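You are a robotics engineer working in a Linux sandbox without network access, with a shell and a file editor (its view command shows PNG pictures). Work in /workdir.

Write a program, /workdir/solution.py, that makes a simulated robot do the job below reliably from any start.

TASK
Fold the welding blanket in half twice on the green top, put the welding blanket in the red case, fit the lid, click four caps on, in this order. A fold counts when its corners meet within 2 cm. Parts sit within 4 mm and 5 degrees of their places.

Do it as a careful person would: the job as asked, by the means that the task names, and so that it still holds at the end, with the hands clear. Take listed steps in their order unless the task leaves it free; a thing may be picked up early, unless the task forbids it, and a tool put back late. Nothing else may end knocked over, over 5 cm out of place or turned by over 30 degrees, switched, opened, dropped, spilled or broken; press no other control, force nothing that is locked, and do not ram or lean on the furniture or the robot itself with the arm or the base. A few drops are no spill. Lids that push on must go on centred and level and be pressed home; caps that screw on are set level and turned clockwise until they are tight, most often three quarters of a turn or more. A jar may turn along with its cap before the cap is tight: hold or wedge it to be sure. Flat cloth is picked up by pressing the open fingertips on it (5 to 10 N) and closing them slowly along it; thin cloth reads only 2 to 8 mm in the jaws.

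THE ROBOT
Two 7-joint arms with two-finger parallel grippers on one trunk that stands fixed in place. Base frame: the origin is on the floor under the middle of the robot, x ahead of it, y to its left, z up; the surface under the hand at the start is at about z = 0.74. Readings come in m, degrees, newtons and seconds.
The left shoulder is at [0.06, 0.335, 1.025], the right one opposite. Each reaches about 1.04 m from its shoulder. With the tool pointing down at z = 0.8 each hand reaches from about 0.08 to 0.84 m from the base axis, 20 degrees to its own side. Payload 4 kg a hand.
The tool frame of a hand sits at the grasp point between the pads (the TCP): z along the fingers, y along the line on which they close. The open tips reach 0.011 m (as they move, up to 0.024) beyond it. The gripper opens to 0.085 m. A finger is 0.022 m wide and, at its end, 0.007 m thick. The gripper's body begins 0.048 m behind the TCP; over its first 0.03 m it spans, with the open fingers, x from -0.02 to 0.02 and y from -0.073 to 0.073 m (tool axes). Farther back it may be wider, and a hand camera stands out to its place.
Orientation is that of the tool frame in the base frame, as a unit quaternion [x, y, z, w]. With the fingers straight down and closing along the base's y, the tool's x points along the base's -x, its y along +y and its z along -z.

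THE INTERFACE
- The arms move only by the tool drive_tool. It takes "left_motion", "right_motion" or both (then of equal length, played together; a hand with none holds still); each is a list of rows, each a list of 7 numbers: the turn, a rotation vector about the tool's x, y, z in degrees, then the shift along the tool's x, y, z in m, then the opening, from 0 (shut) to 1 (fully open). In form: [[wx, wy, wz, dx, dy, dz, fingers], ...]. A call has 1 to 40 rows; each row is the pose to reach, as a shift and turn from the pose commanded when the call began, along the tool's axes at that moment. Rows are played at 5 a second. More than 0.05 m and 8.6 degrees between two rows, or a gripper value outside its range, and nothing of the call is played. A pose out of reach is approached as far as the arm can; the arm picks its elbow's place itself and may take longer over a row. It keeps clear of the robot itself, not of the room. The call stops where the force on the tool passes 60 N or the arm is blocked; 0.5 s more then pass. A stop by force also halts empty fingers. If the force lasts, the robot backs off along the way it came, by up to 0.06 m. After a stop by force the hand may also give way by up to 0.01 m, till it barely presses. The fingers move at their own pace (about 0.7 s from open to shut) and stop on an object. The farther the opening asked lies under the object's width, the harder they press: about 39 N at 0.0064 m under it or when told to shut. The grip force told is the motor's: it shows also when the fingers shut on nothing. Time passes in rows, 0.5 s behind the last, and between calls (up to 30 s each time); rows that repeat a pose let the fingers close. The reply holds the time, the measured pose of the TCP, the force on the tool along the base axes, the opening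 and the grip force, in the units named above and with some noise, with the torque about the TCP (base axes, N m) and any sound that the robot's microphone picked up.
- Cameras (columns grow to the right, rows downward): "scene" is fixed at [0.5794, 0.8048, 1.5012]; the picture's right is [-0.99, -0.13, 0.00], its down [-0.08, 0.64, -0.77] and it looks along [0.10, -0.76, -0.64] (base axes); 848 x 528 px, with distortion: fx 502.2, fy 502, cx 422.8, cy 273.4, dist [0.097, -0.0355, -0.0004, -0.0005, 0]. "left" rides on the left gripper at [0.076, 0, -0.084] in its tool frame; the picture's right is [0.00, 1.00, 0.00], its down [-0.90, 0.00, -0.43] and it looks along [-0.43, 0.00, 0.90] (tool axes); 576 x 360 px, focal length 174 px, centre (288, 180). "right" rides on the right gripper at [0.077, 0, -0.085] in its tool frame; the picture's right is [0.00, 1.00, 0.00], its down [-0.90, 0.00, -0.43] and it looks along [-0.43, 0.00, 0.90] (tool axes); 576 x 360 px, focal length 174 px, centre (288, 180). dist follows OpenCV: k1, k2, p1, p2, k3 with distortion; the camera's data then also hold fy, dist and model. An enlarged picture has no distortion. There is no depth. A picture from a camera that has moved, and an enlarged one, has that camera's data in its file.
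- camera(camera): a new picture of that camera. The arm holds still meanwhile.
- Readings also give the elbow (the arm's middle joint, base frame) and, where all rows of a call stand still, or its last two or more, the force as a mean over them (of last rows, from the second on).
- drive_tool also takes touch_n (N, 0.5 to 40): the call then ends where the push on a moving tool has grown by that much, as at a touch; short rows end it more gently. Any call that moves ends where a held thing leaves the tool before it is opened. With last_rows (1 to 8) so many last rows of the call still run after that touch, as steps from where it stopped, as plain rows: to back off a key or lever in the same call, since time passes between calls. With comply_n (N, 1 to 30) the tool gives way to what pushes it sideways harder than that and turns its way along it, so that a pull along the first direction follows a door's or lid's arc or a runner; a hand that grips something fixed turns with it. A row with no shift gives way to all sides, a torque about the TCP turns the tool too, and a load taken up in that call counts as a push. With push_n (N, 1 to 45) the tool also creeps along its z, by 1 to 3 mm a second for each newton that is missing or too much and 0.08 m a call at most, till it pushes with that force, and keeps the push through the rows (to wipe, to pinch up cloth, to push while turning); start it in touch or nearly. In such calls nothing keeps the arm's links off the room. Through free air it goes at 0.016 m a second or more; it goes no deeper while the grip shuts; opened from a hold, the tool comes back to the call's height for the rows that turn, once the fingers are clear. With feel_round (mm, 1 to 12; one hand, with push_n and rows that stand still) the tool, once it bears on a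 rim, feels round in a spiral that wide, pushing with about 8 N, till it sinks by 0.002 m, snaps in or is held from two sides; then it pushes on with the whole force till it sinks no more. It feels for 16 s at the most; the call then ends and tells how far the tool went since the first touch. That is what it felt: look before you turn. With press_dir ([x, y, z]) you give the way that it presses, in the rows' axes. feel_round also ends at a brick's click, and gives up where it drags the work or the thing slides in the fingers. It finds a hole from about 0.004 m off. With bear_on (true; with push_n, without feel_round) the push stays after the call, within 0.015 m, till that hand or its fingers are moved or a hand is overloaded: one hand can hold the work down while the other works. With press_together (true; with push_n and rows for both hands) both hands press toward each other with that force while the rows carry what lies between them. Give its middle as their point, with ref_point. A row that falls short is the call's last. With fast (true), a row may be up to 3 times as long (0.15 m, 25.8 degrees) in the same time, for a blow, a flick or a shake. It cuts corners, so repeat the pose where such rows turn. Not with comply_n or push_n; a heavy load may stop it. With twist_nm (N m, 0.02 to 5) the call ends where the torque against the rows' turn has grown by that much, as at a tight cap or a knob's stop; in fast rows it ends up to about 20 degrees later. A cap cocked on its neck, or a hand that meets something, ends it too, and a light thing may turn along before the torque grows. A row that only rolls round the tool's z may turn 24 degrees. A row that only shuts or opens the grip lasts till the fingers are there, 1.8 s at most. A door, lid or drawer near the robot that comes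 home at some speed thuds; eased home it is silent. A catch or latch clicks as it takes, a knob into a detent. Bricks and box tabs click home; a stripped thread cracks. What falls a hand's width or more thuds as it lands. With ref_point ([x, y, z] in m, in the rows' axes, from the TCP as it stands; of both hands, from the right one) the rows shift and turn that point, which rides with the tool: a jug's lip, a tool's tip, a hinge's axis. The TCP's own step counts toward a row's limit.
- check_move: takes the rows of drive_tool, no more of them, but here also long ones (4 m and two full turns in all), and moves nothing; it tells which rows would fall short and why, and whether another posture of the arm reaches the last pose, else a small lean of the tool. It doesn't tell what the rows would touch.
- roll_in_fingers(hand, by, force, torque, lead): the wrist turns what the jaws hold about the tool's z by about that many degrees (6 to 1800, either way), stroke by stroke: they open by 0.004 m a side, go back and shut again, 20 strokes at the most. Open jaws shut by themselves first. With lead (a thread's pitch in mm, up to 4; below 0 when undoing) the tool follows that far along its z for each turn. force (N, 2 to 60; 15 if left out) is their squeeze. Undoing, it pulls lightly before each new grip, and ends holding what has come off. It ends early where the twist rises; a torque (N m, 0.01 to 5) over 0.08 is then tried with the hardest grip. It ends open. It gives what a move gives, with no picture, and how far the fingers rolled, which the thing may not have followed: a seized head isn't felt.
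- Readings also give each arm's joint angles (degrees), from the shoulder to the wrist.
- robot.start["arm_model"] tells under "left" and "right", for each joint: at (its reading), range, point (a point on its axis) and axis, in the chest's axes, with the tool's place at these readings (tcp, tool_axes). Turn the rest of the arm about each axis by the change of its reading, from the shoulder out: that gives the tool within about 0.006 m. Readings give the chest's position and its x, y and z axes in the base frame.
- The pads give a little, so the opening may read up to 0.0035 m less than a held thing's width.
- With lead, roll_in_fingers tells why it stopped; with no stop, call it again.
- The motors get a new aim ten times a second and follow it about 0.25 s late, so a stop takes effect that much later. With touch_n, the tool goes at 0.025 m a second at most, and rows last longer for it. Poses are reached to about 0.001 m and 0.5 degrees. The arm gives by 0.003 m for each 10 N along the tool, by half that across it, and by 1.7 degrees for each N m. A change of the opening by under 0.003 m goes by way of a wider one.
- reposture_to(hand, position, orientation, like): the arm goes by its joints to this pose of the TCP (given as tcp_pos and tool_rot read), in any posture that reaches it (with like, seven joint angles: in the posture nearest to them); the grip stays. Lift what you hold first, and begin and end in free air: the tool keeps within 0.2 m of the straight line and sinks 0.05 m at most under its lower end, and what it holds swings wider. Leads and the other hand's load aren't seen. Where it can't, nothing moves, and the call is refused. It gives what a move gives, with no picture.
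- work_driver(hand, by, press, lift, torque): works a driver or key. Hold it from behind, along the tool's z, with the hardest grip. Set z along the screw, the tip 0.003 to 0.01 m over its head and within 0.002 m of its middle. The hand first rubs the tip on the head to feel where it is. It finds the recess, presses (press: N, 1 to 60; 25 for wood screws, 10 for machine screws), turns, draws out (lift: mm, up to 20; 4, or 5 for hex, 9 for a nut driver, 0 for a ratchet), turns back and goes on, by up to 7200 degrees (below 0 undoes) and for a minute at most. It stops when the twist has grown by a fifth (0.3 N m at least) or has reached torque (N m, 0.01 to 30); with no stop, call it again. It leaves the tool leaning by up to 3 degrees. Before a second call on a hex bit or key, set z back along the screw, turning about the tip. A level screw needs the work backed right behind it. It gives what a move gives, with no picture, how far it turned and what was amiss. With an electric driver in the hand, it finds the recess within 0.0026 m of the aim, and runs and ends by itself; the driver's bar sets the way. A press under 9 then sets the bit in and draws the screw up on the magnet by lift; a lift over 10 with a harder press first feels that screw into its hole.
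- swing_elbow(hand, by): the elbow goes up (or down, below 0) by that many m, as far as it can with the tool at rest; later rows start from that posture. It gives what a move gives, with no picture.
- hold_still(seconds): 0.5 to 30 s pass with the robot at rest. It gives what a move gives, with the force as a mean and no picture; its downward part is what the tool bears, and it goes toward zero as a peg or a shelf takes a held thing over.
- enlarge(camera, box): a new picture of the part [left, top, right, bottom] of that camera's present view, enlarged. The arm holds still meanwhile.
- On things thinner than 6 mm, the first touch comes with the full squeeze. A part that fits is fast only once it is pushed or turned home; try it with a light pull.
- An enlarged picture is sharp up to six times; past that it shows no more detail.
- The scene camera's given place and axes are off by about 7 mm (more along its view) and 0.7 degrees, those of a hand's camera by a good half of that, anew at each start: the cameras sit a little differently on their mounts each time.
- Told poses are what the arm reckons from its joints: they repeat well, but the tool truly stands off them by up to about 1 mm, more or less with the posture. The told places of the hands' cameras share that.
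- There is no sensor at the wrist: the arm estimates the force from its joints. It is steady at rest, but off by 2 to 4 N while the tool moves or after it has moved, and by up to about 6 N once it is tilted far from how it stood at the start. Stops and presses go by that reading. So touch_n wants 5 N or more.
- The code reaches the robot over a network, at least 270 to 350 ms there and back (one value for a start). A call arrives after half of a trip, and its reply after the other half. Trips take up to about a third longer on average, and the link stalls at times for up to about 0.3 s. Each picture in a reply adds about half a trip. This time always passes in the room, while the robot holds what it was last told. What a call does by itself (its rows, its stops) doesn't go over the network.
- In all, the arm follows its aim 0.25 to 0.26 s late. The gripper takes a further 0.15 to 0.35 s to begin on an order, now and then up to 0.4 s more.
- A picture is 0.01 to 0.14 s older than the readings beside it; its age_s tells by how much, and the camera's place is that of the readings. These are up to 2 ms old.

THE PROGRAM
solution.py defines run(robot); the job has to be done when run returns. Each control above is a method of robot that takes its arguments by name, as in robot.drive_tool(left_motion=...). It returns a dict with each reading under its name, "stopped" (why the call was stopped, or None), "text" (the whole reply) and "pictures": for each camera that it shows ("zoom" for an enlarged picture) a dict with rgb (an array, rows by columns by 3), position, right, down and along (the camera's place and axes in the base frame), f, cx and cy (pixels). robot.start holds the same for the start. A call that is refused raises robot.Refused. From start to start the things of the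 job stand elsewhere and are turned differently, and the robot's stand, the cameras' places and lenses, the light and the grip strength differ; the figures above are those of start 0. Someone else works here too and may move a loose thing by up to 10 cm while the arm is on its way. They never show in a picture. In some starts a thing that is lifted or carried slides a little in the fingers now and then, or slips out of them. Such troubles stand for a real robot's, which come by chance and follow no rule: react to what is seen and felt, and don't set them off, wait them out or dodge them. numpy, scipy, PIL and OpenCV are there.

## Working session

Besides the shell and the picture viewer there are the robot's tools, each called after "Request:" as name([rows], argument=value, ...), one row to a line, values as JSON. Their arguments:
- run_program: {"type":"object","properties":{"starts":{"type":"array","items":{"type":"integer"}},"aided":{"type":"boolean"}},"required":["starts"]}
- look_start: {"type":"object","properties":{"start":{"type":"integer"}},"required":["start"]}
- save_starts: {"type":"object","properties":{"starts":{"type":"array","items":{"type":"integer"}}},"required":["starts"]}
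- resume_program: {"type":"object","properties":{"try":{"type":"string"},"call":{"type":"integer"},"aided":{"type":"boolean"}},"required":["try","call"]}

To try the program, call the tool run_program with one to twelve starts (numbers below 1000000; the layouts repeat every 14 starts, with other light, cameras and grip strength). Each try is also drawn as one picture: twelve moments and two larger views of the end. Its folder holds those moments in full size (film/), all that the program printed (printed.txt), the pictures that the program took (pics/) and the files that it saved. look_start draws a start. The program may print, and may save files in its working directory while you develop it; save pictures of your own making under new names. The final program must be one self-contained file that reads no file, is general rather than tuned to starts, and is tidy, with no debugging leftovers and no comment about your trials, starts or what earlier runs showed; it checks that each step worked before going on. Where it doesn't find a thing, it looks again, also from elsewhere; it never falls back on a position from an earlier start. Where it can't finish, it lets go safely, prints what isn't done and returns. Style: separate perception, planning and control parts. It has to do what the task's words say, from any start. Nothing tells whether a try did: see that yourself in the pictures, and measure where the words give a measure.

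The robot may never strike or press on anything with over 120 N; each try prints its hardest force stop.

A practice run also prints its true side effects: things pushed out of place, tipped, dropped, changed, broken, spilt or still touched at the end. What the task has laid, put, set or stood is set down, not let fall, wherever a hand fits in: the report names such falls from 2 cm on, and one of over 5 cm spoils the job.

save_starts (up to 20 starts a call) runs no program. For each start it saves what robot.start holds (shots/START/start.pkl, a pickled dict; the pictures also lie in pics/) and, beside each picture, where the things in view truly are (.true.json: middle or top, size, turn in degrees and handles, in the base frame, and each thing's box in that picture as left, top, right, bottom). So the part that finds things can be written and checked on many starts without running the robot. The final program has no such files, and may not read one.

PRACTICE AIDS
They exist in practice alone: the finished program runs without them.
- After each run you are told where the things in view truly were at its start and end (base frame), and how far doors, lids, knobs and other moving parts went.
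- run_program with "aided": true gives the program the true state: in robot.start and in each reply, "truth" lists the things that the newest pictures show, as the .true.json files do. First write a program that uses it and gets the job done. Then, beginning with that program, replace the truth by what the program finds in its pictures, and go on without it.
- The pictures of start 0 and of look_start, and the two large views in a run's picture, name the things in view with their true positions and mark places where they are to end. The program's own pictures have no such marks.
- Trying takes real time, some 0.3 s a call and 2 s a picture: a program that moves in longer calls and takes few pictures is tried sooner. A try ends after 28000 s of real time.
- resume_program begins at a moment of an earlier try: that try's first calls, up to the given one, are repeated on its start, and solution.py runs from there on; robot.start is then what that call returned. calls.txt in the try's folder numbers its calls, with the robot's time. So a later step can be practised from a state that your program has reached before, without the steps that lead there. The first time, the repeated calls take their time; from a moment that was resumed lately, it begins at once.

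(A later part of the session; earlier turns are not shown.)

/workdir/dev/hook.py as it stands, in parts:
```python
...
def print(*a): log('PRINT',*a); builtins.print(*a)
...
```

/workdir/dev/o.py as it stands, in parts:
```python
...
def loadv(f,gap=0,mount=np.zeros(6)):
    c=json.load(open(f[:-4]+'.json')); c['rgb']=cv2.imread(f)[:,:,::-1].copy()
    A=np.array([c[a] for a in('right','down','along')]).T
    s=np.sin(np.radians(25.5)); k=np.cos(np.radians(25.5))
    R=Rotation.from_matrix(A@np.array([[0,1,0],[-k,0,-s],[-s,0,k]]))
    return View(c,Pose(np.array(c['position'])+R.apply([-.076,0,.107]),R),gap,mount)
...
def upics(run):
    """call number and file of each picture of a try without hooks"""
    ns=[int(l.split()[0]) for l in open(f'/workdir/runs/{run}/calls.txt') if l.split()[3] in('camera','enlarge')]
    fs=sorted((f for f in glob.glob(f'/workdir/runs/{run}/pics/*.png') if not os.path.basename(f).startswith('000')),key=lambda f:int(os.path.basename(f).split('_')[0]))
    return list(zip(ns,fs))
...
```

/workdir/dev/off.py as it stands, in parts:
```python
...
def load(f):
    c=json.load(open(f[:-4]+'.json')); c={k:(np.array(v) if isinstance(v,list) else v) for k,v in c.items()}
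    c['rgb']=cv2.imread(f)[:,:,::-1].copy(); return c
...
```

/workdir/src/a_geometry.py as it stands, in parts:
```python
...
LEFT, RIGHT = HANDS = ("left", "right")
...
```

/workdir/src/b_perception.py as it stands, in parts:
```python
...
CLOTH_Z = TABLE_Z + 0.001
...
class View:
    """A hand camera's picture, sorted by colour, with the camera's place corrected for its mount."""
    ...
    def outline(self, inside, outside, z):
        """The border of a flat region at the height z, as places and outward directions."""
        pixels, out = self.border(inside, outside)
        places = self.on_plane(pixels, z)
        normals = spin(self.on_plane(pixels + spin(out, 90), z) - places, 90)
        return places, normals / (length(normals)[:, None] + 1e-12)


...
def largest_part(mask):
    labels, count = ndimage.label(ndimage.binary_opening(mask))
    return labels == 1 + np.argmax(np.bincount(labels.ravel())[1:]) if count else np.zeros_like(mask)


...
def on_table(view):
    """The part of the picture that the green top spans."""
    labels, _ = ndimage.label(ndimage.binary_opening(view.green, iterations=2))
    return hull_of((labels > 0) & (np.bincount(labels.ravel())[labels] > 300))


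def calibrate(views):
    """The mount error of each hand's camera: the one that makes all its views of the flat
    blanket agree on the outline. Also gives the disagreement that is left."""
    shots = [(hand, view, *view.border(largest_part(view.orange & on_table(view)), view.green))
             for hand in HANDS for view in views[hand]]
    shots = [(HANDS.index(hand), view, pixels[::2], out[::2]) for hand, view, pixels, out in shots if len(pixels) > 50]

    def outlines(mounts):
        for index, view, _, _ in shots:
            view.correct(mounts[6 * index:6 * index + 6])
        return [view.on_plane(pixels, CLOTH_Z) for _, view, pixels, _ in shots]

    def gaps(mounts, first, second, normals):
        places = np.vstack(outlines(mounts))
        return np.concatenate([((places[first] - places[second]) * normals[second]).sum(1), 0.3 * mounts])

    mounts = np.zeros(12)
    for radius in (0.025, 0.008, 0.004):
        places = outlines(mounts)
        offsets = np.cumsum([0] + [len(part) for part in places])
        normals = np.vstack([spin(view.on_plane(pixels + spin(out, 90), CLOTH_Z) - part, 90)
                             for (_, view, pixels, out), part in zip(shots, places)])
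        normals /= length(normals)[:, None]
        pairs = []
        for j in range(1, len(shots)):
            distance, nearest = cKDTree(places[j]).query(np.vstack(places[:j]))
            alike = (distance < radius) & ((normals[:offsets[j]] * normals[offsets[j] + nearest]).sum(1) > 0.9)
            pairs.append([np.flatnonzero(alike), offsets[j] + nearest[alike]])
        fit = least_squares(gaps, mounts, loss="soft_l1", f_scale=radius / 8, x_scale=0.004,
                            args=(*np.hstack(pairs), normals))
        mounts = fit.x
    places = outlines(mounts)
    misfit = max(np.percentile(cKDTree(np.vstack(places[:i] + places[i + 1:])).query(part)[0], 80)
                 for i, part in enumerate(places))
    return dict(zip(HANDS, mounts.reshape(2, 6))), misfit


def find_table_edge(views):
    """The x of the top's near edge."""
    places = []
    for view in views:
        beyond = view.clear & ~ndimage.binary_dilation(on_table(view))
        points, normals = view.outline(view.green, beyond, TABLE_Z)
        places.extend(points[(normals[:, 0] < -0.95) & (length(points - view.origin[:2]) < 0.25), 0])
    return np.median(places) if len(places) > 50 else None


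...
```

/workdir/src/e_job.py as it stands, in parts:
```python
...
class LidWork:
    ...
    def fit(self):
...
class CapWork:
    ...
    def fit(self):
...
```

View /tmp/m.png

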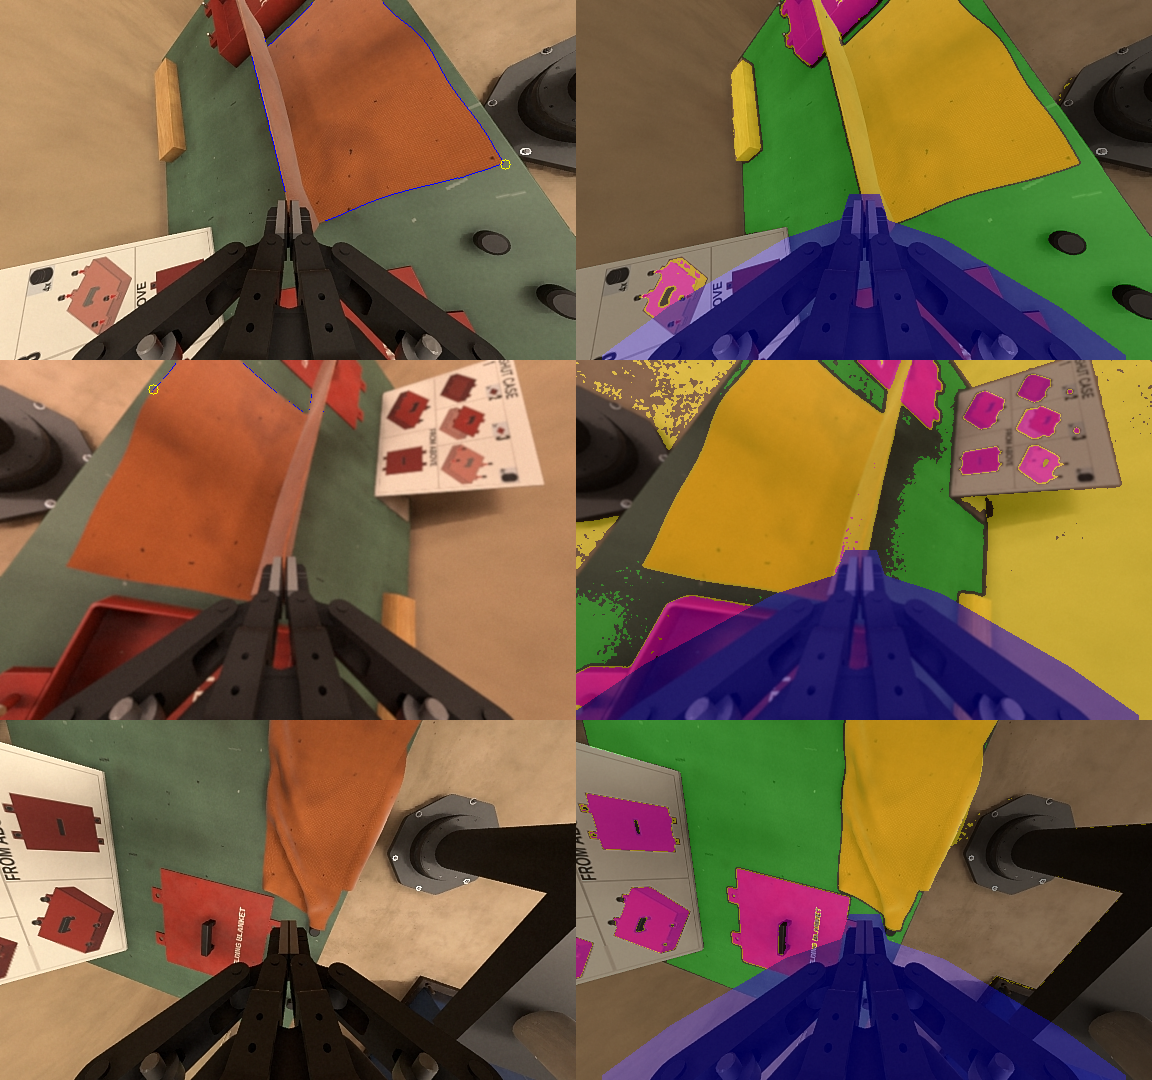

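```bash
cd /workdir && cat > /tmp/t.py <<'E'
exec(open('dev/o.py').read())
log=lambda *a:None
runs={}
for d in sorted(glob.glob('runs/0[3-6]*_start*')):
    t=d.split('start')[1]
    if t.isdigit() and len(glob.glob(d+'/pics/*.png'))>15: runs[int(t)]=d[5:]
pickle.dump(runs,open('/tmp/runs.pkl','wb'))
R=[]
for s,r in sorted(runs.items()):
    P=[f for n,f in upics(r)][:12]
    for h in HANDS:
        row=[]
        for f in [f for f in P if h in f]:
            v=loadv(f); g=v.clear&(v.redness<.1)&(v.yellowness-v.redness>.2)&(v.light>40); b=largest_part(v.orange&on_table(v))
            row.append([np.median(v.redness[g]),np.median(v.yellowness[g]),np.median(v.light[g]),np.median(v.redness[b]),np.median(v.yellowness[b]),np.median(v.light[b])])
        R.append((s,h,np.array(row)))
pickle.dump(R,open('/tmp/cast.pkl','wb'))
A=np.array([r[2] for r in R]); print(A.shape)
print('mean per view',A.mean(0)); print('sd',A[:,0].std(0)); print('min',A[:,0].min(0)); print('max',A[:,0].max(0))
print('within',(A-A.mean(1,keepdims=True)-A.mean(0)+A.mean((0,1))).std((0,1)))
print(np.corrcoef(A[:,0].T).round(2))
for k in(0,1,2):
    o=np.argsort(A[:,0,k]); print([(R[i][0],R[i][1][0],round(float(A[i,0,k]),2)) for i in [*o[:4],*o[-5:]]])
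E
python3 /tmp/t.py
```

```text
numpy/_core/fromnumeric.py:3860: RuntimeWarning: Mean of empty slice.
  return _methods._mean(a, axis=axis, dtype=dtype,
numpy/_core/_methods.py:144: RuntimeWarning: invalid value encountered in divide
  ret = ret.dtype.type(ret / rcount)
Traceback (most recent call last):
  File "/tmp/t.py", line 18, in <module>
    A=np.array([r[2] for r in R]); print(A.shape)
ValueError: setting an array element with a sequence. The requested array has an inhomogeneous shape after 1 dimensions. The detected shape was (142,) + inhomogeneous part.
```

```bash
cd /workdir && cat > /tmp/t2.py <<'E'
exec(open('dev/o.py').read())
log=lambda *a:None
from multiprocessing import Pool
def job(r):
    P=[f for n,f in upics(r)][2:12]; V={h:[loadv(f) for f in P if h in f] for h in HANDS}
    m,mis=calibrate(V)
    pl=[v.outline(largest_part(v.orange&on_table(v)),v.green,CLOTH_Z)[0][::2] for h in HANDS for v in V[h]]
    D=[cKDTree(np.vstack(pl[:i]+pl[i+1:])).query(p)[0] for i,p in enumerate(pl)]
    return r,mis,[np.percentile(d,80) for d in D],[np.median(d) for d in D],pl
runs=pickle.load(open('/tmp/runs.pkl','rb'))
with Pool(os.cpu_count()) as p: O=p.map(job,list(runs.values()))
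for r,mis,a,b,pl in sorted(O,key=lambda o:-o[1])[:10]: print(r,round(mis*1000,1),(np.array(a)*1000).round(1),(np.array(b)*1000).round(1))
print(np.percentile([o[1] for o in O],[0,50,90]))
pl=[o for o in O if o[0].endswith('start68')][0][4]
im=np.full((1000,1000,3),255,np.uint8)
cols=[(0,0,255),(0,160,0),(255,0,0),(0,160,255),(255,0,255),(0,0,0),(160,160,0),(0,80,120),(120,120,120),(160,0,80)]
for p,c in zip(pl,cols):
    for x,y in p: cv2.circle(im,(int(500-(y+.128)*2200),int(500-(x-.767)*2200)),1,c,-1)
cv2.imwrite('/tmp/m2.png',im)
E
python3 /tmp/t2.py
```

```text
multiprocessing.pool.RemoteTraceback: 
"""
Traceback (most recent call last):
  File "/tmp/t2.py", line 6, in job
    m,mis=calibrate(V)
          ~~~~~~~~~^^^
  File "/workdir/src/b_perception.py", line 158, in calibrate
    normals = np.vstack([spin(view.on_plane(pixels + spin(out, 90), CLOTH_Z) - part, 90)
ValueError: need at least one array to concatenate
"""

The above exception was the direct cause of the following exception:

Traceback (most recent call last):
  File "/tmp/t2.py", line 11, in <module>
    with Pool(os.cpu_count()) as p: O=p.map(job,list(runs.values()))
                                      ~~~~~^^^^^^^^^^^^^^^^^^^^^^^^^
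ValueError: need at least one array to concatenate
```

View /tmp/m2.png

```text
The path /tmp/m2.png does not exist. Please provide a valid path.
```

```bash
cd /workdir && sed -i "s|if t.isdigit() and len(glob.glob(d+'/pics/\*.png'))>15:|if t.isdigit() and len(glob.glob(d+'/pics/*.png'))>15 and len(upics(d[5:]))==sum(l.split()[3] in('camera','enlarge') for l in open(d+'/calls.txt')) and sum('left' in f for n,f in upics(d[5:])[:12])==6:|" /tmp/t.py && python3 /tmp/t.py && python3 /tmp/t2.py
```

```text
(142, 6, 6)
mean per view [[ -0.121    0.264  115.5974   0.5946   0.5746 180.5949]
 [ -0.1221   0.2675 114.8163   0.597    0.5788 180.2484]
 [ -0.1088   0.2566 113.1732   0.5954   0.5888 182.3651]
 [ -0.1356   0.2668 119.263    0.5935   0.5804 182.8689]
 [ -0.0977   0.2425 111.005    0.4938   0.3911 184.9167]
 [ -0.1132   0.2621 115.7576   0.584    0.5546 182.8825]]
sd [ 0.0372  0.0319 15.1354  0.0415  0.0422 20.9558]
min [ -0.2212   0.1673  76.9951   0.3907   0.4593 127.6844]
max [ -0.0036   0.3422 161.4531   0.7217   0.6671 235.4234]
within [0.0085 0.0091 5.6908 0.0073 0.0161 8.0026]
[[ 1.    0.51 -0.06  0.84  0.38  0.23]
 [ 0.51  1.   -0.16  0.56  0.87  0.05]
 [-0.06 -0.16  1.   -0.41 -0.21  0.91]
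 [ 0.84  0.56 -0.41  1.    0.56 -0.08]
 [ 0.38  0.87 -0.21  0.56  1.   -0.03]
 [ 0.23  0.05  0.91 -0.08 -0.03  1.  ]]
[(72, 'l', -0.22), (49, 'r', -0.21), (64, 'r', -0.2), (20, 'l', -0.2), (63, 'l', -0.05), (52, 'l', -0.05), (16, 'l', -0.03), (34, 'l', -0.03), (73, 'r', -0.0)]
[(35, 'l', 0.17), (35, 'r', 0.17), (18, 'l', 0.18), (0, 'r', 0.19), (24, 'r', 0.31), (42, 'r', 0.31), (25, 'r', 0.32), (17, 'l', 0.34), (1, 'l', 0.34)]
[(51, 'r', 77.0), (67, 'l', 87.67), (75, 'r', 92.36), (49, 'r', 93.7), (22, 'r', 149.61), (54, 'l', 149.75), (74, 'l', 152.47), (66, 'l', 154.65), (22, 'l', 161.45)]
068_start68 3.8 [1.2 1.1 3.8 1.1 1.2 0.9 0.9 1.1 0.9 0.8] [0.7 0.8 1.  0.8 0.9 0.5 0.5 0.7 0.6 0.5]
052_start41 1.8 [0.8 0.7 1.8 0.9 0.7 1.  0.8 0.8 0.8 0.8] [0.5 0.5 1.  0.6 0.5 0.6 0.5 0.5 0.5 0.5]
064_start8 1.7 [1.1 1.  0.8 0.8 0.9 0.9 0.8 1.7 1.  0.8] [0.7 0.6 0.5 0.6 0.6 0.5 0.5 0.9 0.8 0.5]
068_start65 1.5 [1.  0.8 0.8 0.8 0.8 0.7 0.8 1.5 0.8 0.7] [0.7 0.5 0.5 0.5 0.6 0.5 0.5 0.8 0.6 0.5]
052_start44 1.5 [0.8 0.9 0.7 0.7 0.7 0.7 0.6 1.5 0.7 0.6] [0.5 0.5 0.5 0.4 0.4 0.4 0.4 0.7 0.4 0.4]
052_start36 1.5 [0.9 0.8 1.5 0.7 0.7 0.8 0.8 0.9 0.9 0.7] [0.6 0.5 0.6 0.5 0.5 0.5 0.5 0.6 0.6 0.5]
067_start63 1.4 [0.8 0.8 1.4 0.8 0.8 0.9 0.8 0.9 0.8 0.7] [0.5 0.5 0.7 0.5 0.5 0.5 0.5 0.6 0.5 0.5]
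068_start73 1.3 [0.8 0.7 1.3 0.7 0.6 1.  1.2 0.8 0.9 0.8] [0.5 0.4 0.6 0.4 0.4 0.6 0.8 0.5 0.6 0.5]
043_start23 1.3 [0.7 0.7 0.7 0.8 0.7 0.7 0.6 1.3 0.8 0.7] [0.5 0.5 0.4 0.5 0.5 0.4 0.4 0.7 0.5 0.4]
043_start24 1.2 [0.8 0.9 0.9 0.7 0.7 0.8 0.7 1.2 0.8 0.7] [0.5 0.5 0.6 0.4 0.4 0.5 0.5 0.7 0.5 0.5]
[0.0007 0.0008 0.0013]
```

View /tmp/m2.png

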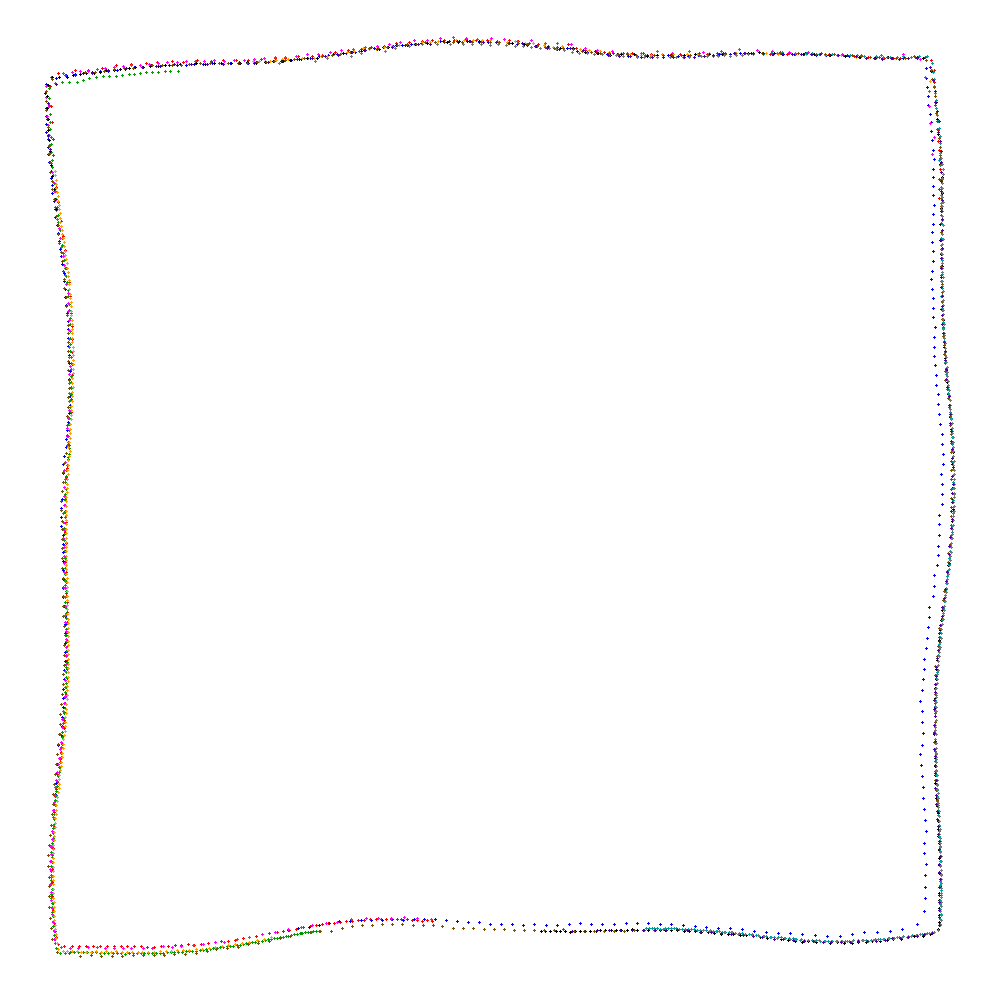

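```bash
cd /workdir && cat runs/068_start68/pics/$(ls runs/068_start68/pics | grep left.json | sed -n 3p); cat > /tmp/t3.py <<'E'
exec(open('dev/o.py').read())
log=lambda *a:None
from multiprocessing import Pool
import inspect
src=open('src/b_perception.py').read()
c=src[src.index('def calibrate'):src.index('def find_table_edge')].replace('6 * index:6 * index + 6','10 * index:10 * index + 10').replace('zeros(12)','zeros(20)').replace('reshape(2, 6))), misfit','reshape(2, 10))), misfit, np.sqrt(np.mean(np.minimum(fit.fun,.003)**2))').replace('0.3 * mounts','PRI * mounts')
exec(c)
def correct(self,m):
    m=np.r_[m,np.zeros(10-len(m))]*USE
    self.axes = self.told_axes @ Rotation.from_rotvec(m[:3]).as_matrix(); self.origin = self.told_origin + self.told_axes @ m[3:6]; self.lens=m[6:]
def rays(self,p):
    u=(np.asarray(p,float)-self.middle)/self.focal+self.lens[2:]
    u=u*(1+self.lens[0]+self.lens[1]*(u**2).sum(-1,keepdims=True))
    return u@self.axes[:,:2].T+self.axes[:,2]
View.correct=correct; View.rays=rays
PRI=np.tile([.3]*6+[.1]*4,2); USE=np.ones(10)
def job(a):
    global USE
    r,u=a; USE=np.r_[np.ones(6),u]
    P=[f for n,f in upics(r)][2:12]; V={h:[loadv(f) for f in P if h in f] for h in HANDS}
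    m,mis,rms=calibrate(V); return f'{r} {u} mis {mis*1000:.1f} rms {rms*1000:.2f} L{(m[LEFT]*1000).round(1)} R{(m[RIGHT]*1000).round(1)}'
with Pool(os.cpu_count()) as p:
    for o in p.map(job,[(r,u) for r in('068_start68','052_start41','064_start8','068_start65','068_start66','068_start70') for u in((0,0,0,0),(1,0,0,0),(1,1,0,0),(1,0,1,1),(1,1,1,1))]): print(o)
E
python3 /tmp/t3.py
```

```text
{"position": [0.6098, -0.0023, 1.0573], "right": [-0.8359, 0.4853, -0.2564], "down": [0.3459, 0.8284, 0.4404], "along": [0.4262, 0.2795, -0.8604], "f": 174.0, "cx": 288.0, "cy": 180.0, "age_s": 0.043}068_start68 (0, 0, 0, 0) mis 3.8 rms 1.31 L[ 1.8  4.  -0.2  3.9 -0.8  7.7 -0.  -0.  -0.  -0. ] R[ 5.7 -6.4  4.8  2.9  0.8 -0.7  0.   0.   0.   0. ]
068_start68 (1, 0, 0, 0) mis 4.7 rms 1.37 L[ 1.6  4.5 -0.8  3.8 -0.9  6.  -7.  -0.  -0.  -0. ] R[ 5.6 -6.6  4.2  3.   0.8 -1.4 -3.2  0.   0.   0. ]
068_start68 (1, 1, 0, 0) mis 4.9 rms 1.36 L[ 0.8  3.6  0.5  4.1 -1.4  8.6 -4.7  3.  -0.  -0. ] R[ 3.6 -6.2  4.5  2.7 -0.3  3.6  3.4  5.7  0.   0. ]
068_start68 (1, 0, 1, 1) mis 2.3 rms 1.23 L[ 7.5  4.4  1.9  1.6 -2.   5.5 -7.2  0.   6.6 11.9] R[ 2.6 -7.3  6.3  2.2  1.5 -0.7  0.2  0.   3.  -6.2]
068_start68 (1, 1, 1, 1) mis 2.5 rms 1.22 L[ 6.1  3.   2.8  1.9 -2.4  8.3 -4.7  3.7  7.1 10.7] R[ 1.  -6.7  6.   2.1  1.1  2.1  3.3  3.3  2.4 -7.2]
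052_start41 (0, 0, 0, 0) mis 1.8 rms 0.92 L[-1.4  1.8  4.6  0.7 -3.3  5.7 -0.   0.   0.   0. ] R[-0.4 -4.9 -2.7 -1.7  1.4  4.4  0.   0.   0.   0. ]
052_start41 (1, 0, 0, 0) mis 1.1 rms 0.67 L[-1.3  3.1  4.7  0.1 -3.3  3.7 -9.   0.  -0.   0. ] R[-0.1 -6.2 -2.8 -1.3  1.4  2.6 -8.2  0.   0.   0. ]
052_start41 (1, 1, 0, 0) mis 1.2 rms 0.67 L[-1.3  3.1  4.8  0.1 -3.3  3.7 -9.1  0.  -0.   0. ] R[-0.3 -6.  -2.8 -1.3  1.3  3.3 -7.1  0.7  0.   0. ]
052_start41 (1, 0, 1, 1) mis 0.9 rms 0.55 L[-4.2  2.6  4.5  1.2 -2.5  4.6 -5.9  0.  -2.8 -6.4] R[-2.  -5.4 -3.2 -1.4  2.3  2.8 -7.2 -0.  -0.1 -5.3]
052_start41 (1, 1, 1, 1) mis 0.9 rms 0.55 L[-4.2  2.6  4.5  1.2 -2.5  4.5 -5.9 -0.1 -2.9 -6.4] R[-2.  -5.4 -3.2 -1.4  2.3  2.7 -7.3 -0.2 -0.1 -5.3]
064_start8 (0, 0, 0, 0) mis 1.7 rms 1.05 L[-6.1 -2.1  2.   3.8 -4.2  2.1 -0.  -0.   0.   0. ] R[ 8.2 -2.3  9.2  0.9  1.5 -1.   0.   0.   0.   0. ]
064_start8 (1, 0, 0, 0) mis 1.4 rms 0.86 L[-5.7 -0.8  2.   3.3 -4.1 -0.3 -9.6 -0.  -0.   0. ] R[ 7.7 -3.2  9.3  1.3  1.3 -2.5 -6.6  0.   0.   0. ]
064_start8 (1, 1, 0, 0) mis 1.2 rms 0.84 L[ -5.8  -0.8   2.1   3.3  -4.2  -0.2 -10.4   0.2   0.    0. ] R[ 7.1 -2.3  8.9  0.9  0.9  0.7 -1.4  3.4  0.   0. ]
064_start8 (1, 0, 1, 1) mis 1.1 rms 0.73 L[ -5.9  -1.6   3.    2.4  -3.9  -0.9 -11.5  -0.    3.5  -0.9] R[ 4.8 -3.1  9.6  0.   2.5 -1.3 -3.1 -0.   3.9 -7.7]
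064_start8 (1, 1, 1, 1) mis 1.0 rms 0.72 L[ -6.4  -2.1   3.3   2.4  -4.1   0.3 -10.5   1.4   3.9  -1.3] R[ 4.4 -2.8  9.3  0.   2.2 -0.  -1.9  1.6  3.4 -7.7]
068_start65 (0, 0, 0, 0) mis 1.5 rms 0.90 L[-1.2  6.   4.3 -2.4 -2.7 -1.8 -0.  -0.  -0.   0. ] R[-3.9 -2.6  6.  -0.6 -0.9 -2.6  0.   0.   0.   0. ]
068_start65 (1, 0, 0, 0) mis 1.2 rms 0.81 L[-1.   6.8  4.4 -2.7 -2.6 -2.9 -5.  -0.   0.  -0. ] R[-4.1 -3.   6.  -0.5 -1.  -3.7 -4.9  0.   0.   0. ]
068_start65 (1, 1, 0, 0) mis 1.1 rms 0.79 L[-1.7  6.2  4.6 -2.4 -3.  -0.9 -2.4  2.2  0.  -0. ] R[-4.6 -2.5  5.6 -0.6 -1.4 -1.9 -2.7  2.1  0.   0. ]
068_start65 (1, 0, 1, 1) mis 1.0 rms 0.72 L[-1.2  6.4  4.9 -3.1 -2.5 -3.  -5.8  0.   1.7 -0.6] R[-6.7 -2.9  6.3 -1.4 -0.1 -2.7 -1.8  0.   2.9 -6.5]
068_start65 (1, 1, 1, 1) mis 1.0 rms 0.69 L[-2.1  5.1  5.5 -2.9 -3.   0.  -1.2  3.6  2.6 -0.6] R[-7.4 -2.7  6.3 -1.4 -0.2 -2.  -1.7  1.1  2.5 -7.2]
068_start66 (0, 0, 0, 0) mis 1.2 rms 0.52 L[-1.3  2.1  0.9  3.1 -2.7 -5.4  0.  -0.  -0.  -0. ] R[-2.5  4.7  3.6  2.4  0.3  6.4  0.   0.   0.   0. ]
068_start66 (1, 0, 0, 0) mis 1.0 rms 0.49 L[-1.1  2.5  0.7  3.  -2.6 -6.  -2.5  0.   0.  -0. ] R[-2.5  4.7  3.4  2.4  0.3  6.3 -0.9  0.   0.   0. ]
068_start66 (1, 1, 0, 0) mis 1.0 rms 0.49 L[-0.9  2.7  0.6  2.9 -2.5 -6.5 -3.2 -0.6  0.  -0. ] R[-2.3  4.5  3.4  2.5  0.4  5.6 -1.9 -0.6  0.   0. ]
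068_start66 (1, 0, 1, 1) mis 0.9 rms 0.47 L[-2.8  2.3  0.1  3.7 -2.4 -5.6 -0.8 -0.  -1.6 -2.8] R[-2.3  5.   2.9  2.7  0.3  6.1 -1.3 -0.  -1.3  0.4]
068_start66 (1, 1, 1, 1) mis 0.9 rms 0.46 L[-3.   2.2  0.1  3.8 -2.5 -5.1  0.   0.5 -1.7 -3. ] R[-2.2  4.9  2.9  2.7  0.3  5.7 -1.9 -0.3 -1.3  0.3]
068_start70 (0, 0, 0, 0) mis 1.1 rms 0.73 L[ -1.6  -1.7   6.5  -0.3   0.6 -12.   -0.    0.    0.    0. ] R[ 6.  -5.6 -0.9 -3.1  3.5  3.6  0.   0.   0.   0. ]
068_start70 (1, 0, 0, 0) mis 0.9 rms 0.56 L[ -1.8  -2.2   6.2  -0.1   0.6 -10.9   5.    0.    0.    0. ] R[ 6.  -4.5 -1.  -3.6  3.5  5.6  7.9  0.   0.   0. ]
068_start70 (1, 1, 0, 0) mis 0.9 rms 0.53 L[-2.1 -2.6  6.4  0.   0.4 -9.5  7.7  1.5 -0.   0. ] R[ 6.4 -4.8 -0.9 -3.4  3.7  3.8  4.6 -1.8  0.   0. ]
068_start70 (1, 0, 1, 1) mis 0.8 rms 0.47 L[ -1.   -1.8   5.7  -0.1   0.2 -11.    4.7  -0.   -0.5   2.1] R[ 8.1 -4.8 -0.9 -2.7  2.7  4.8  5.1 -0.  -2.5  5.4]
068_start70 (1, 1, 1, 1) mis 0.8 rms 0.46 L[ -1.   -2.    5.8   0.    0.1 -10.1   6.3   1.   -0.5   2.4] R[ 8.1 -4.9 -0.9 -2.7  2.9  4.   3.7 -0.9 -2.3  4.9]
```

```bash
cd /workdir && cat > /tmp/t3.py <<'E'
exec(open('dev/o.py').read())
log=lambda *a:None
from multiprocessing import Pool
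src=open('src/b_perception.py').read()
N=14
c=src[src.index('def calibrate'):src.index('def find_table_edge')].replace('6 * index:6 * index + 6','N * index:N * index + N').replace('zeros(12)','zeros(2*N)').replace('reshape(2, 6))), misfit','reshape(2, N))), misfit, np.sqrt(np.mean(np.minimum(fit.fun,.003)**2)),places').replace('0.3 * mounts','PRI * mounts').replace('(0.025, 0.008, 0.004)','(0.025,.012,.008,.006,.004)')
exec(c)
def correct(self,m):
    m=np.r_[m,np.zeros(N-len(m))]*USE
    self.axes = self.told_axes @ Rotation.from_rotvec(m[:3]).as_matrix(); self.origin = self.told_origin + self.told_axes @ m[3:6]; self.lens=m[6:]
def rays(self,p):
    l=self.lens
    u=(np.asarray(p,float)-self.middle)/self.focal+l[2:4]; r2=(u**2).sum(-1,keepdims=True)
    u=u*(1+l[0]+l[1]*r2+l[5]*r2**2)*[1,1+l[4]]+2*u*(u@l[6:8])[...,None]+r2*l[6:8]
    return u@self.axes[:,:2].T+self.axes[:,2]
View.correct=correct; View.rays=rays
PRI=np.tile([.3]*6+[.1]*8,2); USE=np.ones(N)
def job(a):
    global USE
    r,u,k=a; USE=np.r_[np.ones(6),u]
    P=[f for n,f in upics(r)][2+12*k:12+12*k]; V={h:[loadv(f) for f in P if h in f] for h in HANDS}
    m,mis,rms,pl=calibrate(V); return f'{r} {k} mis {mis*1000:.1f} rms {rms*1000:.2f} L{(m[LEFT]*1000).round(1)} R{(m[RIGHT]*1000).round(1)}',pl
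with Pool(os.cpu_count()) as p:
    O=p.map(job,[(r,u,k) for r,k in(('068_start68',0),('068_start68',1),('064_start8',0),('067_start54',0)) for u in((1,0,1,1,0,0,0,0),(1,1,1,1,1,1,1,1))])
for o in O: print(o[0])
pl=O[0][1]
im=np.full((1000,1000,3),255,np.uint8)
cols=[(0,0,255),(0,160,0),(255,0,0),(0,160,255),(255,0,255),(0,0,0),(160,160,0),(0,80,120),(120,120,120),(160,0,80)]
allp=np.vstack(pl); T=cKDTree(allp)
for p,c in zip(pl,cols):
    for q in p:
        nb=allp[T.query_ball_point(q,.012)]; mu=nb.mean(0); n=np.linalg.svd(nb-mu,full_matrices=False)[2][-1]; x,y=q+5*n*((q-mu)@n)
        cv2.circle(im,(int(500-(y+.128)*2000),int(500-(x-.767)*2000)),1,c,-1)
cv2.imwrite('/tmp/m2.png',im)
E
python3 /tmp/t3.py
```

```text
068_start68 0 mis 2.3 rms 1.21 L[ 7.5  4.5  2.   1.7 -2.   5.6 -7.3  0.   6.2 12.   0.  -0.   0.   0. ] R[ 2.6 -7.3  6.2  2.2  1.5 -0.7  0.1 -0.   3.  -6.3  0.   0.   0.   0. ]
068_start68 0 mis 2.6 rms 1.06 L[ 10.  -13.8   0.6   1.1  -2.6   5.8 -16.7  11.3  25.6  15.6   4.8  -3.1   5.6   1.8] R[  5.  -10.1   5.6   2.2   0.4   5.   10.2   1.8   5.3  -2.1  -0.8   1.5   1.1   1.2]
068_start68 1 mis 2.3 rms 1.26 L[ 5.7  3.1  2.9  1.4 -1.8  5.  -8.5 -0.   8.2  9.2 -0.   0.  -0.   0. ] R[ 1.7 -7.6  6.6  2.1  1.9 -1.  -0.6 -0.   3.8 -8.2  0.   0.   0.   0. ]
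068_start68 1 mis 2.2 rms 1.10 L[  8.8 -13.6   1.9   1.2  -2.6   5.9 -16.5  11.5  24.8  14.    4.4  -3.1   5.2   2. ] R[  4.1 -11.2   5.7   1.9   0.7   5.1  10.4   1.    7.2  -4.1  -0.2   2.    1.5   1.3]
064_start8 0 mis 1.1 rms 0.73 L[ -5.9  -1.6   3.    2.4  -3.9  -0.9 -11.5   0.    3.5  -0.9   0.    0.    0.   -0. ] R[ 4.8 -3.1  9.6  0.   2.5 -1.3 -3.1 -0.   3.9 -7.7  0.   0.   0.   0. ]
064_start8 0 mis 1.0 rms 0.68 L[ -7.7  -9.4   2.5   2.4  -4.   -1.1 -13.3   1.8  11.1  -2.1   1.3  -0.5   2.4  -0.5] R[ 7.9 -8.3  9.4 -0.1  1.9  1.9  3.9 -2.   8.8 -3.5  1.1  1.9  1.7  1.2]
067_start54 0 mis 0.7 rms 0.42 L[ 5.7  3.6 -1.4 -1.6 -0.9  6.7  5.5 -0.  -0.   2.6  0.  -0.   0.  -0. ] R[ 8.5 -9.1  9.6 -1.9 -5.  -4.8  3.   0.   0.5  2.1  0.   0.   0.   0. ]
067_start54 0 mis 0.7 rms 0.41 L[ 6.9  4.8 -1.  -1.6 -1.2  8.   7.8  1.  -1.1  4.  -0.4  0.1 -0.5  0.6] R[ 7.5 -9.5  9.5 -1.9 -4.8 -5.4  1.4  0.2  0.9  0.4 -1.  -0.2  0.2 -0.4]
```

View /tmp/m2.png

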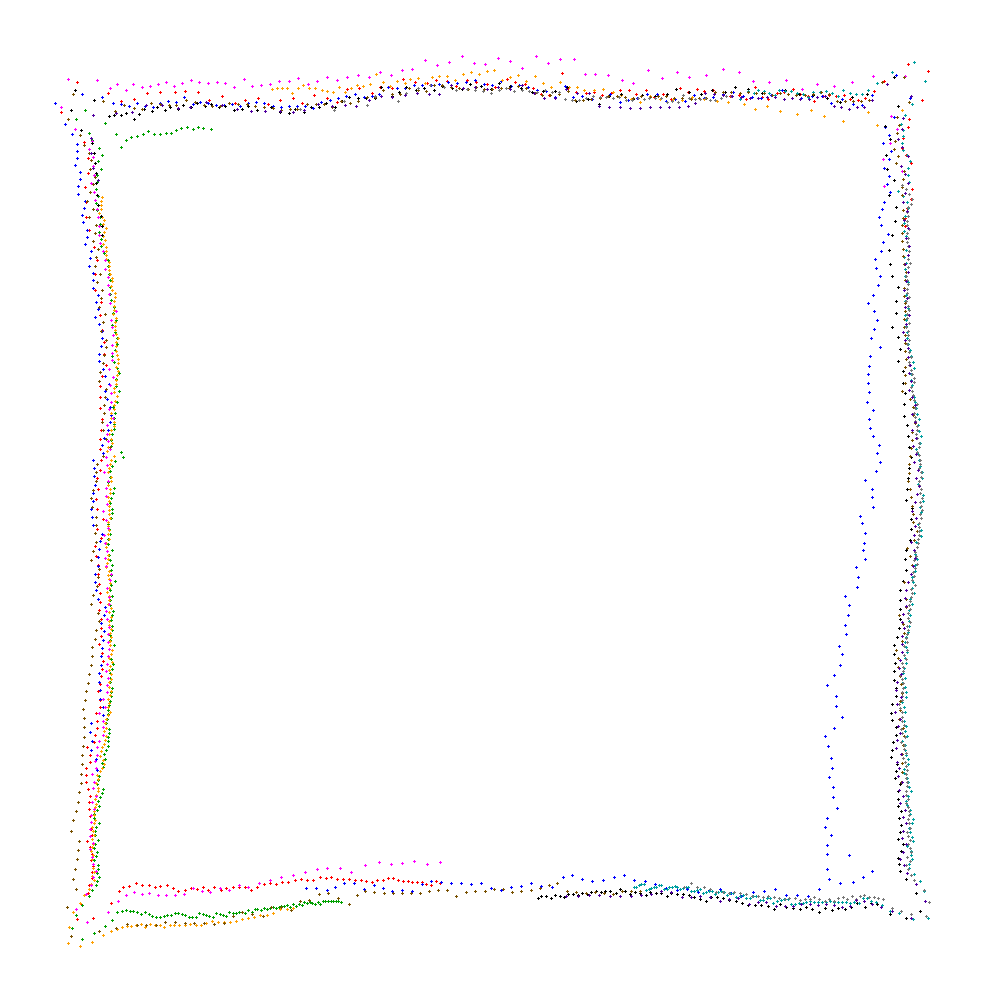

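```bash
cd /workdir && python3 - <<'E'
s=open('/tmp/t3.py').read()
a=s.index('def correct'); b=s.index('View.correct=')
s=s[:a]+'''def correct(self,m):
    m=np.r_[m,np.zeros(N-len(m))]*USE
    self.axes = Rotation.from_rotvec(m[10:13]).as_matrix()@self.told_axes @ Rotation.from_rotvec(m[:3]).as_matrix(); self.origin = self.told_origin + self.told_axes @ m[3:6]+m[13:16]; self.lens=m[6:]
def rays(self,p):
    l=self.lens
    u=(np.asarray(p,float)-self.middle)/self.focal+l[2:4]; r2=(u**2).sum(-1,keepdims=True)
    u=u*(1+l[0]+l[1]*r2)
    return u@self.axes[:,:2].T+self.axes[:,2]
'''+s[b:]
s=s.replace('N=14','N=16').replace('[.1]*8','[.1]*10').replace("(('068_start68',0),('068_start68',1),('064_start8',0),('067_start54',0))","(('068_start68',0),('052_start41',0),('064_start8',0),('068_start70',0),('067_start54',0))").replace("((1,0,1,1,0,0,0,0),(1,1,1,1,1,1,1,1))","((0,0,0,0,1,1,1,0,0,0),(0,0,0,0,1,1,1,1,1,1),(1,0,1,1,1,1,1,1,1,1))")
open('/tmp/t3.py','w').write(s)
E
python3 /tmp/t3.py
```

```text
068_start68 0 mis 1.5 rms 0.74 L[  2.7   9.3 -15.5   3.7  -0.    4.6  -0.    0.   -0.    0.    0.8   6.1  -7.7  -0.   -0.   -0. ] R[ 5.8 -3.7 -2.   2.5  0.8 -0.2 -0.  -0.  -0.  -0.   1.2 -2.7  0.1  0.   0.   0. ]
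068_start68 0 mis 1.5 rms 0.72 L[  1.8   9.8 -15.5   3.7  -1.8   7.5   0.    0.   -0.   -0.    2.6   7.2  -9.4   0.    0.2   4. ] R[ 6.2 -3.2 -2.9  2.5  1.2 -0.9  0.  -0.   0.   0.   2.4 -2.7 -2.5 -0.  -0.2 -0.9]
068_start68 0 mis 1.0 rms 0.64 L[  7.2  10.3 -15.5   3.2  -3.1   8.7   7.4  -0.    1.8  10.7   4.5   5.9  -9.9   0.7   1.1   4.7] R[ 8.5 -3.2 -2.3  2.7 -0.2  2.3  8.1 -0.  -0.2  3.8  2.  -3.8 -4.8 -0.7 -1.1  2.1]
052_start41 0 mis 0.8 rms 0.48 L[-0.7  2.5  6.8  0.1 -3.   5.5  0.  -0.  -0.   0.   2.9 -2.7  2.4 -0.  -0.   0. ] R[ 1.  -4.4 -4.2 -1.5  1.8  3.9  0.   0.   0.  -0.   0.6 -0.6 -4.2  0.   0.   0. ]
052_start41 0 mis 0.7 rms 0.41 L[-0.4  0.5  8.5  0.8 -3.1  5.5 -0.  -0.   0.  -0.   0.6 -0.7  1.4  0.6  1.3  0.6] R[ 1.7 -3.6 -4.4 -1.7  2.   3.8  0.  -0.  -0.   0.   2.9  0.1 -5.5 -0.6 -1.3  0. ]
052_start41 0 mis 0.7 rms 0.40 L[-1.1  0.9  8.1  0.9 -2.6  4.3 -2.6  0.  -0.7 -1.   0.3 -0.5  1.   0.7  0.8 -0.8] R[-0.2 -3.9 -3.7 -1.7  2.5  3.3 -2.7  0.   0.1 -3.8  2.7  0.1 -4.  -0.7 -0.8 -0.3]
064_start8 0 mis 0.7 rms 0.42 L[-5.4  1.4 -4.1  3.1 -3.8  0.4  0.   0.   0.   0.   3.5  0.8 -0.4  0.  -0.  -0. ] R[ 9.6 -0.   1.5  1.   1.8 -0.5  0.   0.   0.  -0.   0.6 -4.1 -3.9  0.   0.   0. ]
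064_start8 0 mis 0.7 rms 0.34 L[-4.9 -0.1 -1.7  2.9 -3.6  0.1  0.  -0.   0.  -0.   1.4  1.3  7.2 -1.6  1.2  0. ] R[ 9.6  0.9  2.   0.1  1.2  0.5 -0.  -0.   0.  -0.   2.3 -1.4  3.7  1.6 -1.2  2. ]
064_start8 0 mis 0.7 rms 0.34 L[-5.1 -0.3 -1.3  3.  -3.7 -0.1 -1.7  0.  -0.3 -0.1  1.1  1.7  7.5 -1.5  1.1  0.3] R[10.   1.1  1.4  0.2  1.4 -0.1 -0.4 -0.   0.1  0.9  2.5 -1.4  2.7  1.5 -1.1  1.2]
068_start70 0 mis 0.7 rms 0.41 L[ -2.4  -4.2  10.6  -0.1   0.3 -11.4  -0.    0.   -0.   -0.   -1.9   0.8   4.2   0.   -0.    0. ] R[ 5.2 -7.   3.7 -3.4  3.1  4.2 -0.   0.  -0.   0.   0.6  0.6  6.1  0.   0.   0. ]
068_start70 0 mis 0.7 rms 0.39 L[ -2.4  -4.1  10.6  -0.3   0.4 -11.6   0.    0.    0.    0.   -1.8   0.5   5.6  -0.1  -0.2  -0.2] R[ 4.6 -7.   3.4 -3.4  2.1  5.7  0.  -0.   0.  -0.  -0.3  1.   6.9  0.1  0.2  2. ]
068_start70 0 mis 0.7 rms 0.37 L[ -0.5  -4.4  11.2  -0.5  -0.5 -10.1   3.7   0.    0.8   3.3  -1.5   0.2   6.4  -0.1   0.5   1.4] R[ 6.4 -6.7  3.5 -3.1  1.6  7.1  5.  -0.  -1.5  2.8 -0.7  0.4  6.3  0.1 -0.5  3.1]
067_start54 0 mis 0.7 rms 0.38 L[ 4.3  3.1 -0.5 -1.5 -0.8  6.1 -0.   0.  -0.  -0.  -1.9 -0.4 -0.9 -0.   0.   0. ] R[ 7.2 -6.8  5.5 -1.9 -4.8 -4.9 -0.  -0.   0.   0.   2.1  0.6 -4.8  0.   0.   0. ]
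067_start54 0 mis 0.7 rms 0.38 L[ 4.4  3.3 -1.  -1.4 -0.5  5.7  0.  -0.  -0.  -0.  -1.9 -0.5 -2.7  0.4 -0.1 -0.6] R[ 7.3 -7.   5.5 -1.7 -4.5 -5.4 -0.   0.   0.   0.   2.  -0.  -6.3 -0.4  0.1 -0.8]
067_start54 0 mis 0.7 rms 0.37 L[ 4.2  3.2 -1.2 -1.5 -0.3  5.5  0.2  0.   0.6 -0.5 -2.  -0.9 -3.4  0.4 -0.2 -1.2] R[ 6.5 -7.1  5.5 -1.9 -4.7 -5.3 -1.6  0.   0.8 -1.1  2.1  0.4 -6.5 -0.4  0.2 -0.2]
```

```bash
cd /workdir && ls shots | head -30 | tr '\n' ' '; cat shots/0/pics/000_scene.true.json | head -c 900; echo; grep -n "def fit_case" -B42 -A70 src/b_perception.py; nproc
```

```text
0 1 10 11 12 13 14 15 16 17 18 19 2 3 4 5 6 7 8 9 {"time_s": 0.0, "things": [{"name": "welding blanket", "centre": [0.734, -0.071, 0.741], "corners": [[0.535, 0.14, 0.741], [0.529, -0.262, 0.741], [0.926, -0.275, 0.741], [0.933, 0.126, 0.741]], "top_z": 0.741, "own_corners": [[0.535, 0.14, 0.741], [0.529, -0.262, 0.741], [0.926, -0.275, 0.741], [0.933, 0.126, 0.741]], "lies_open": 1.0, "box": [293, 224, 496, 359]}, {"name": "green top", "top": [0.87, -0.05, 0.74], "size": [1.29, 0.71], "yaw": -90.0}, {"name": "blanket case", "top": [0.715, -0.435, 0.744], "size": [0.25, 0.25], "yaw": -90.0}, {"name": "case lid", "centre": [0.758, 0.323, 0.758], "size": [0.256, 0.308, 0.036], "yaw": 92.0, "tilt": 0, "foot_top_z": [0.74, 0.776], "handles": [[0.758, 0.323, 0.767]], "box": [247, 362, 448, 513]}, {"name": "black cap", "centre": [0.551, 0.202, 0.748], "size": [0.022, 0.022, 0.016], "yaw": -95.0, "tilt": 0, "foot_top_z": [0.74, 0.756], "box": 
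304-        return Plate(state[:2], 400 * state[2], state[3], Rotation.from_rotvec([*(8 * may_tilt * state[4:]), 0]))
305-
306-    def gaps(state, z):
307-        return np.concatenate([outline_gaps(view, plate_of(state), pixels), 0.1 * (state[3:] - [z, 0, 0])])
308-
309-    def settled(guess):
310-        state = vec(*guess.centre, guess.yaw / 400, guess.z, *guess.tilt.as_rotvec()[:2] / 8)
311-        for scale in (0.005, 0.0007):
312-            fit = least_squares(gaps, state, loss="cauchy", f_scale=scale, args=(guess.z,), max_nfev=40)
313-            state = fit.x
314-        return fit
315-
316-    fits = [fit for fit in map(settled, guesses) if -0.02 < fit.x[3] - TABLE_Z < 0.13]
317-    if not fits:
318-        return None
319-    plate = plate_of(max(fits, key=lambda fit: np.sum(np.abs(fit.fun) < 0.0015)).x)
320-    own = np.abs(outline_gaps(view, plate, pixels)) < 0.003
321-    other = beside is not None and np.abs(outline_gaps(view, beside, pixels)) < 0.02
322-    return plate if own.mean() > 0.35 and (own | other).mean() > 0.8 else None
323-
324-
325-def refit_lid(view, lid, case):
326-    """The lid measured anew near where it is thought to be, or None."""
327-    return fit_plate(view, region_of(view, lid), [lid], beside=case)
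328-
329-
330-def find_lid(view, case):
331-    """The lid where it lies: on the top, on the case or leaning on it. None if the view does not show it well."""
332-    for region in red_things(view):
333-        handle = find_handle(view, region)
334-        if handle:
335-            heights = np.linspace(TABLE_Z, STUD_TOP_Z, 5) + PLATE_THICKNESS
336-            guesses = [Plate(view.on_plane(handle[0], z + 0.7 * HANDLE_HEIGHT), handle[1], z) for z in heights]
337-            lid = fit_plate(view, region, guesses, beside=case)
338-            return lid and lettering_side(view, lid)
339-    return None
340-
341-
342-def case_region(view):
343-    return next((region for region in red_things(view) if not find_handle(view, region)), None)
344-
345-
346:def fit_case(view, region):
347-    """The open case in a view from above its inside, or None."""
348-    centre, _, yaw = cv2.minAreaRect(view.plane_map(RIM_Z)[region].astype(np.float32))
349-    case = fit_plate(view, region, [Plate(vec(*centre), yaw + extra, RIM_Z) for extra in (0, 45, 90, 135)], False)
350-    if not case or plate_distance(case, view.origin[:2]) > 0 or abs(case.z - RIM_Z) > 0.008:
351-        return None
352-    return fit_to_height(view, case, RIM_Z)._replace(yaw=wrap(case.yaw + 90, 180) - 90)
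353-
354-
355-def case_shift(views, case):
356-    """How far the case has been moved, by the parts of its rim that show beside the held packet;
357-    zero unless that is plain."""
358-    rim = np.vstack([view.outline(view.red, view.green, RIM_Z)[0] for view in views])
359-    rim = rim[plate_distance(case, rim) < 0.12][::3]
360-    steps = np.arange(-0.108, 0.109, 0.003)
361-    shifts = sorted((vec(x, y) for x in steps for y in steps), key=length)
362-    votes = [np.sum(np.maximum(0, 1 - np.abs(plate_distance(case, rim - shift)) / 0.012)) for shift in shifts]
363-    best = shifts[np.argmax(votes)]
364-    return best if length(best) > 0.008 and max(votes) > max(0.6 * len(rim), votes[0] + 10, 40) else 0 * best
365-
366-
367-def fit_to_height(view, plate, z):
368-    """The plate moved along the line of sight to a height that is known."""
369-    return Plate(view.on_plane(view.pixels(at_height(plate.centre, plate.z)), z), plate.yaw, z)
370-
371-
372-def rough_place(view, region, z):
373-    return view.plane_map(z)[region].mean(0)
374-
375-
376-def lettering_side(view, lid):
377-    """The lid with its yaw such that the lettering lies on its -y side."""
378-    band = np.stack(np.meshgrid(np.linspace(-0.08, 0.08, 60), np.linspace(0.058, 0.076, 8)), -1)
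379-    contrast = [np.std(view.at(view.rgb[..., 1] * view.clear, lid.centre + spin(side * band, lid.yaw), lid.z))
380-                for side in (-1, 1)]
381-    return lid if contrast[0] > contrast[1] else lid._replace(yaw=lid.yaw + 180)
382-
383-
384-def blanket_inside(view, case):
385-    """Whether the packet lies spread in the case with nothing of it on or beyond the rim."""
386-    unlike_case = view.yellowness > 0.7 * view.redness
387-    cloth = ndimage.binary_opening(view.orange & unlike_case & on_table(view), iterations=2)
388-    inset = -plate_distance(case, view.plane_map(RIM_Z))
389-    area = hull_area(np.vstack([case.centre, view.plane_map(CLOTH_Z + 0.01)[cloth & (inset > 0)]]))
390-    log('area',area / (BLANKET_SIDE / 2) ** 2, np.sum(cloth & (np.abs(inset) < 0.004)))
391-    return 0.75 < area / (BLANKET_SIDE / 2) ** 2 < 1.3 and np.sum(cloth & (np.abs(inset) < 0.004)) < 20
392-
393-
394-def find_stud(view, expected):
395-    """The bare stud near the expected place, seen from above as a small spot in the red ear; or None."""
396-    labels, count = ndimage.label(ndimage.binary_fill_holes(view.red) & ~view.red)
397-    spots = [view.on_plane(np.argwhere(labels == label)[:, ::-1], STUD_TOP_Z - 0.002) for label in range(1, count + 1)]
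398-    studs = [spot for spot in spots
399-             if len(spot) > 5 and spot.std(0).max() < 0.004 and length(spot.mean(0) - expected) < 0.02]
400-    return max(studs, key=len).mean(0) if studs else None
401-
402-
403-def stud_is_bare(view, stud):
404-    """Whether the lid's red ear shows round the stud."""
405-    disc = stud + np.sqrt(np.linspace(0, 1, 10))[:, None, None] * 0.01 * CIRCLE
406-    log('share',view.at(view.red & ~dark_on_red(view), disc, SEATED_LID_Z + CAP_HEIGHT / 2).mean())
407-    return view.at(view.red & ~dark_on_red(view), disc, SEATED_LID_Z + CAP_HEIGHT / 2).mean() > 0.4
408-
409-
410-def dark_on_red(view):
411-    shade = view.light / (np.median(view.light[view.red]) if view.red.any() else 255)
412-    return (shade < 0.4) | (~view.red & (shade < 0.75))
413-
414-
415-def dark_on_green(view):
416-    """What is dark and not green, marked ever more strictly so as to leave out shadows; and how dark it is."""
2
```

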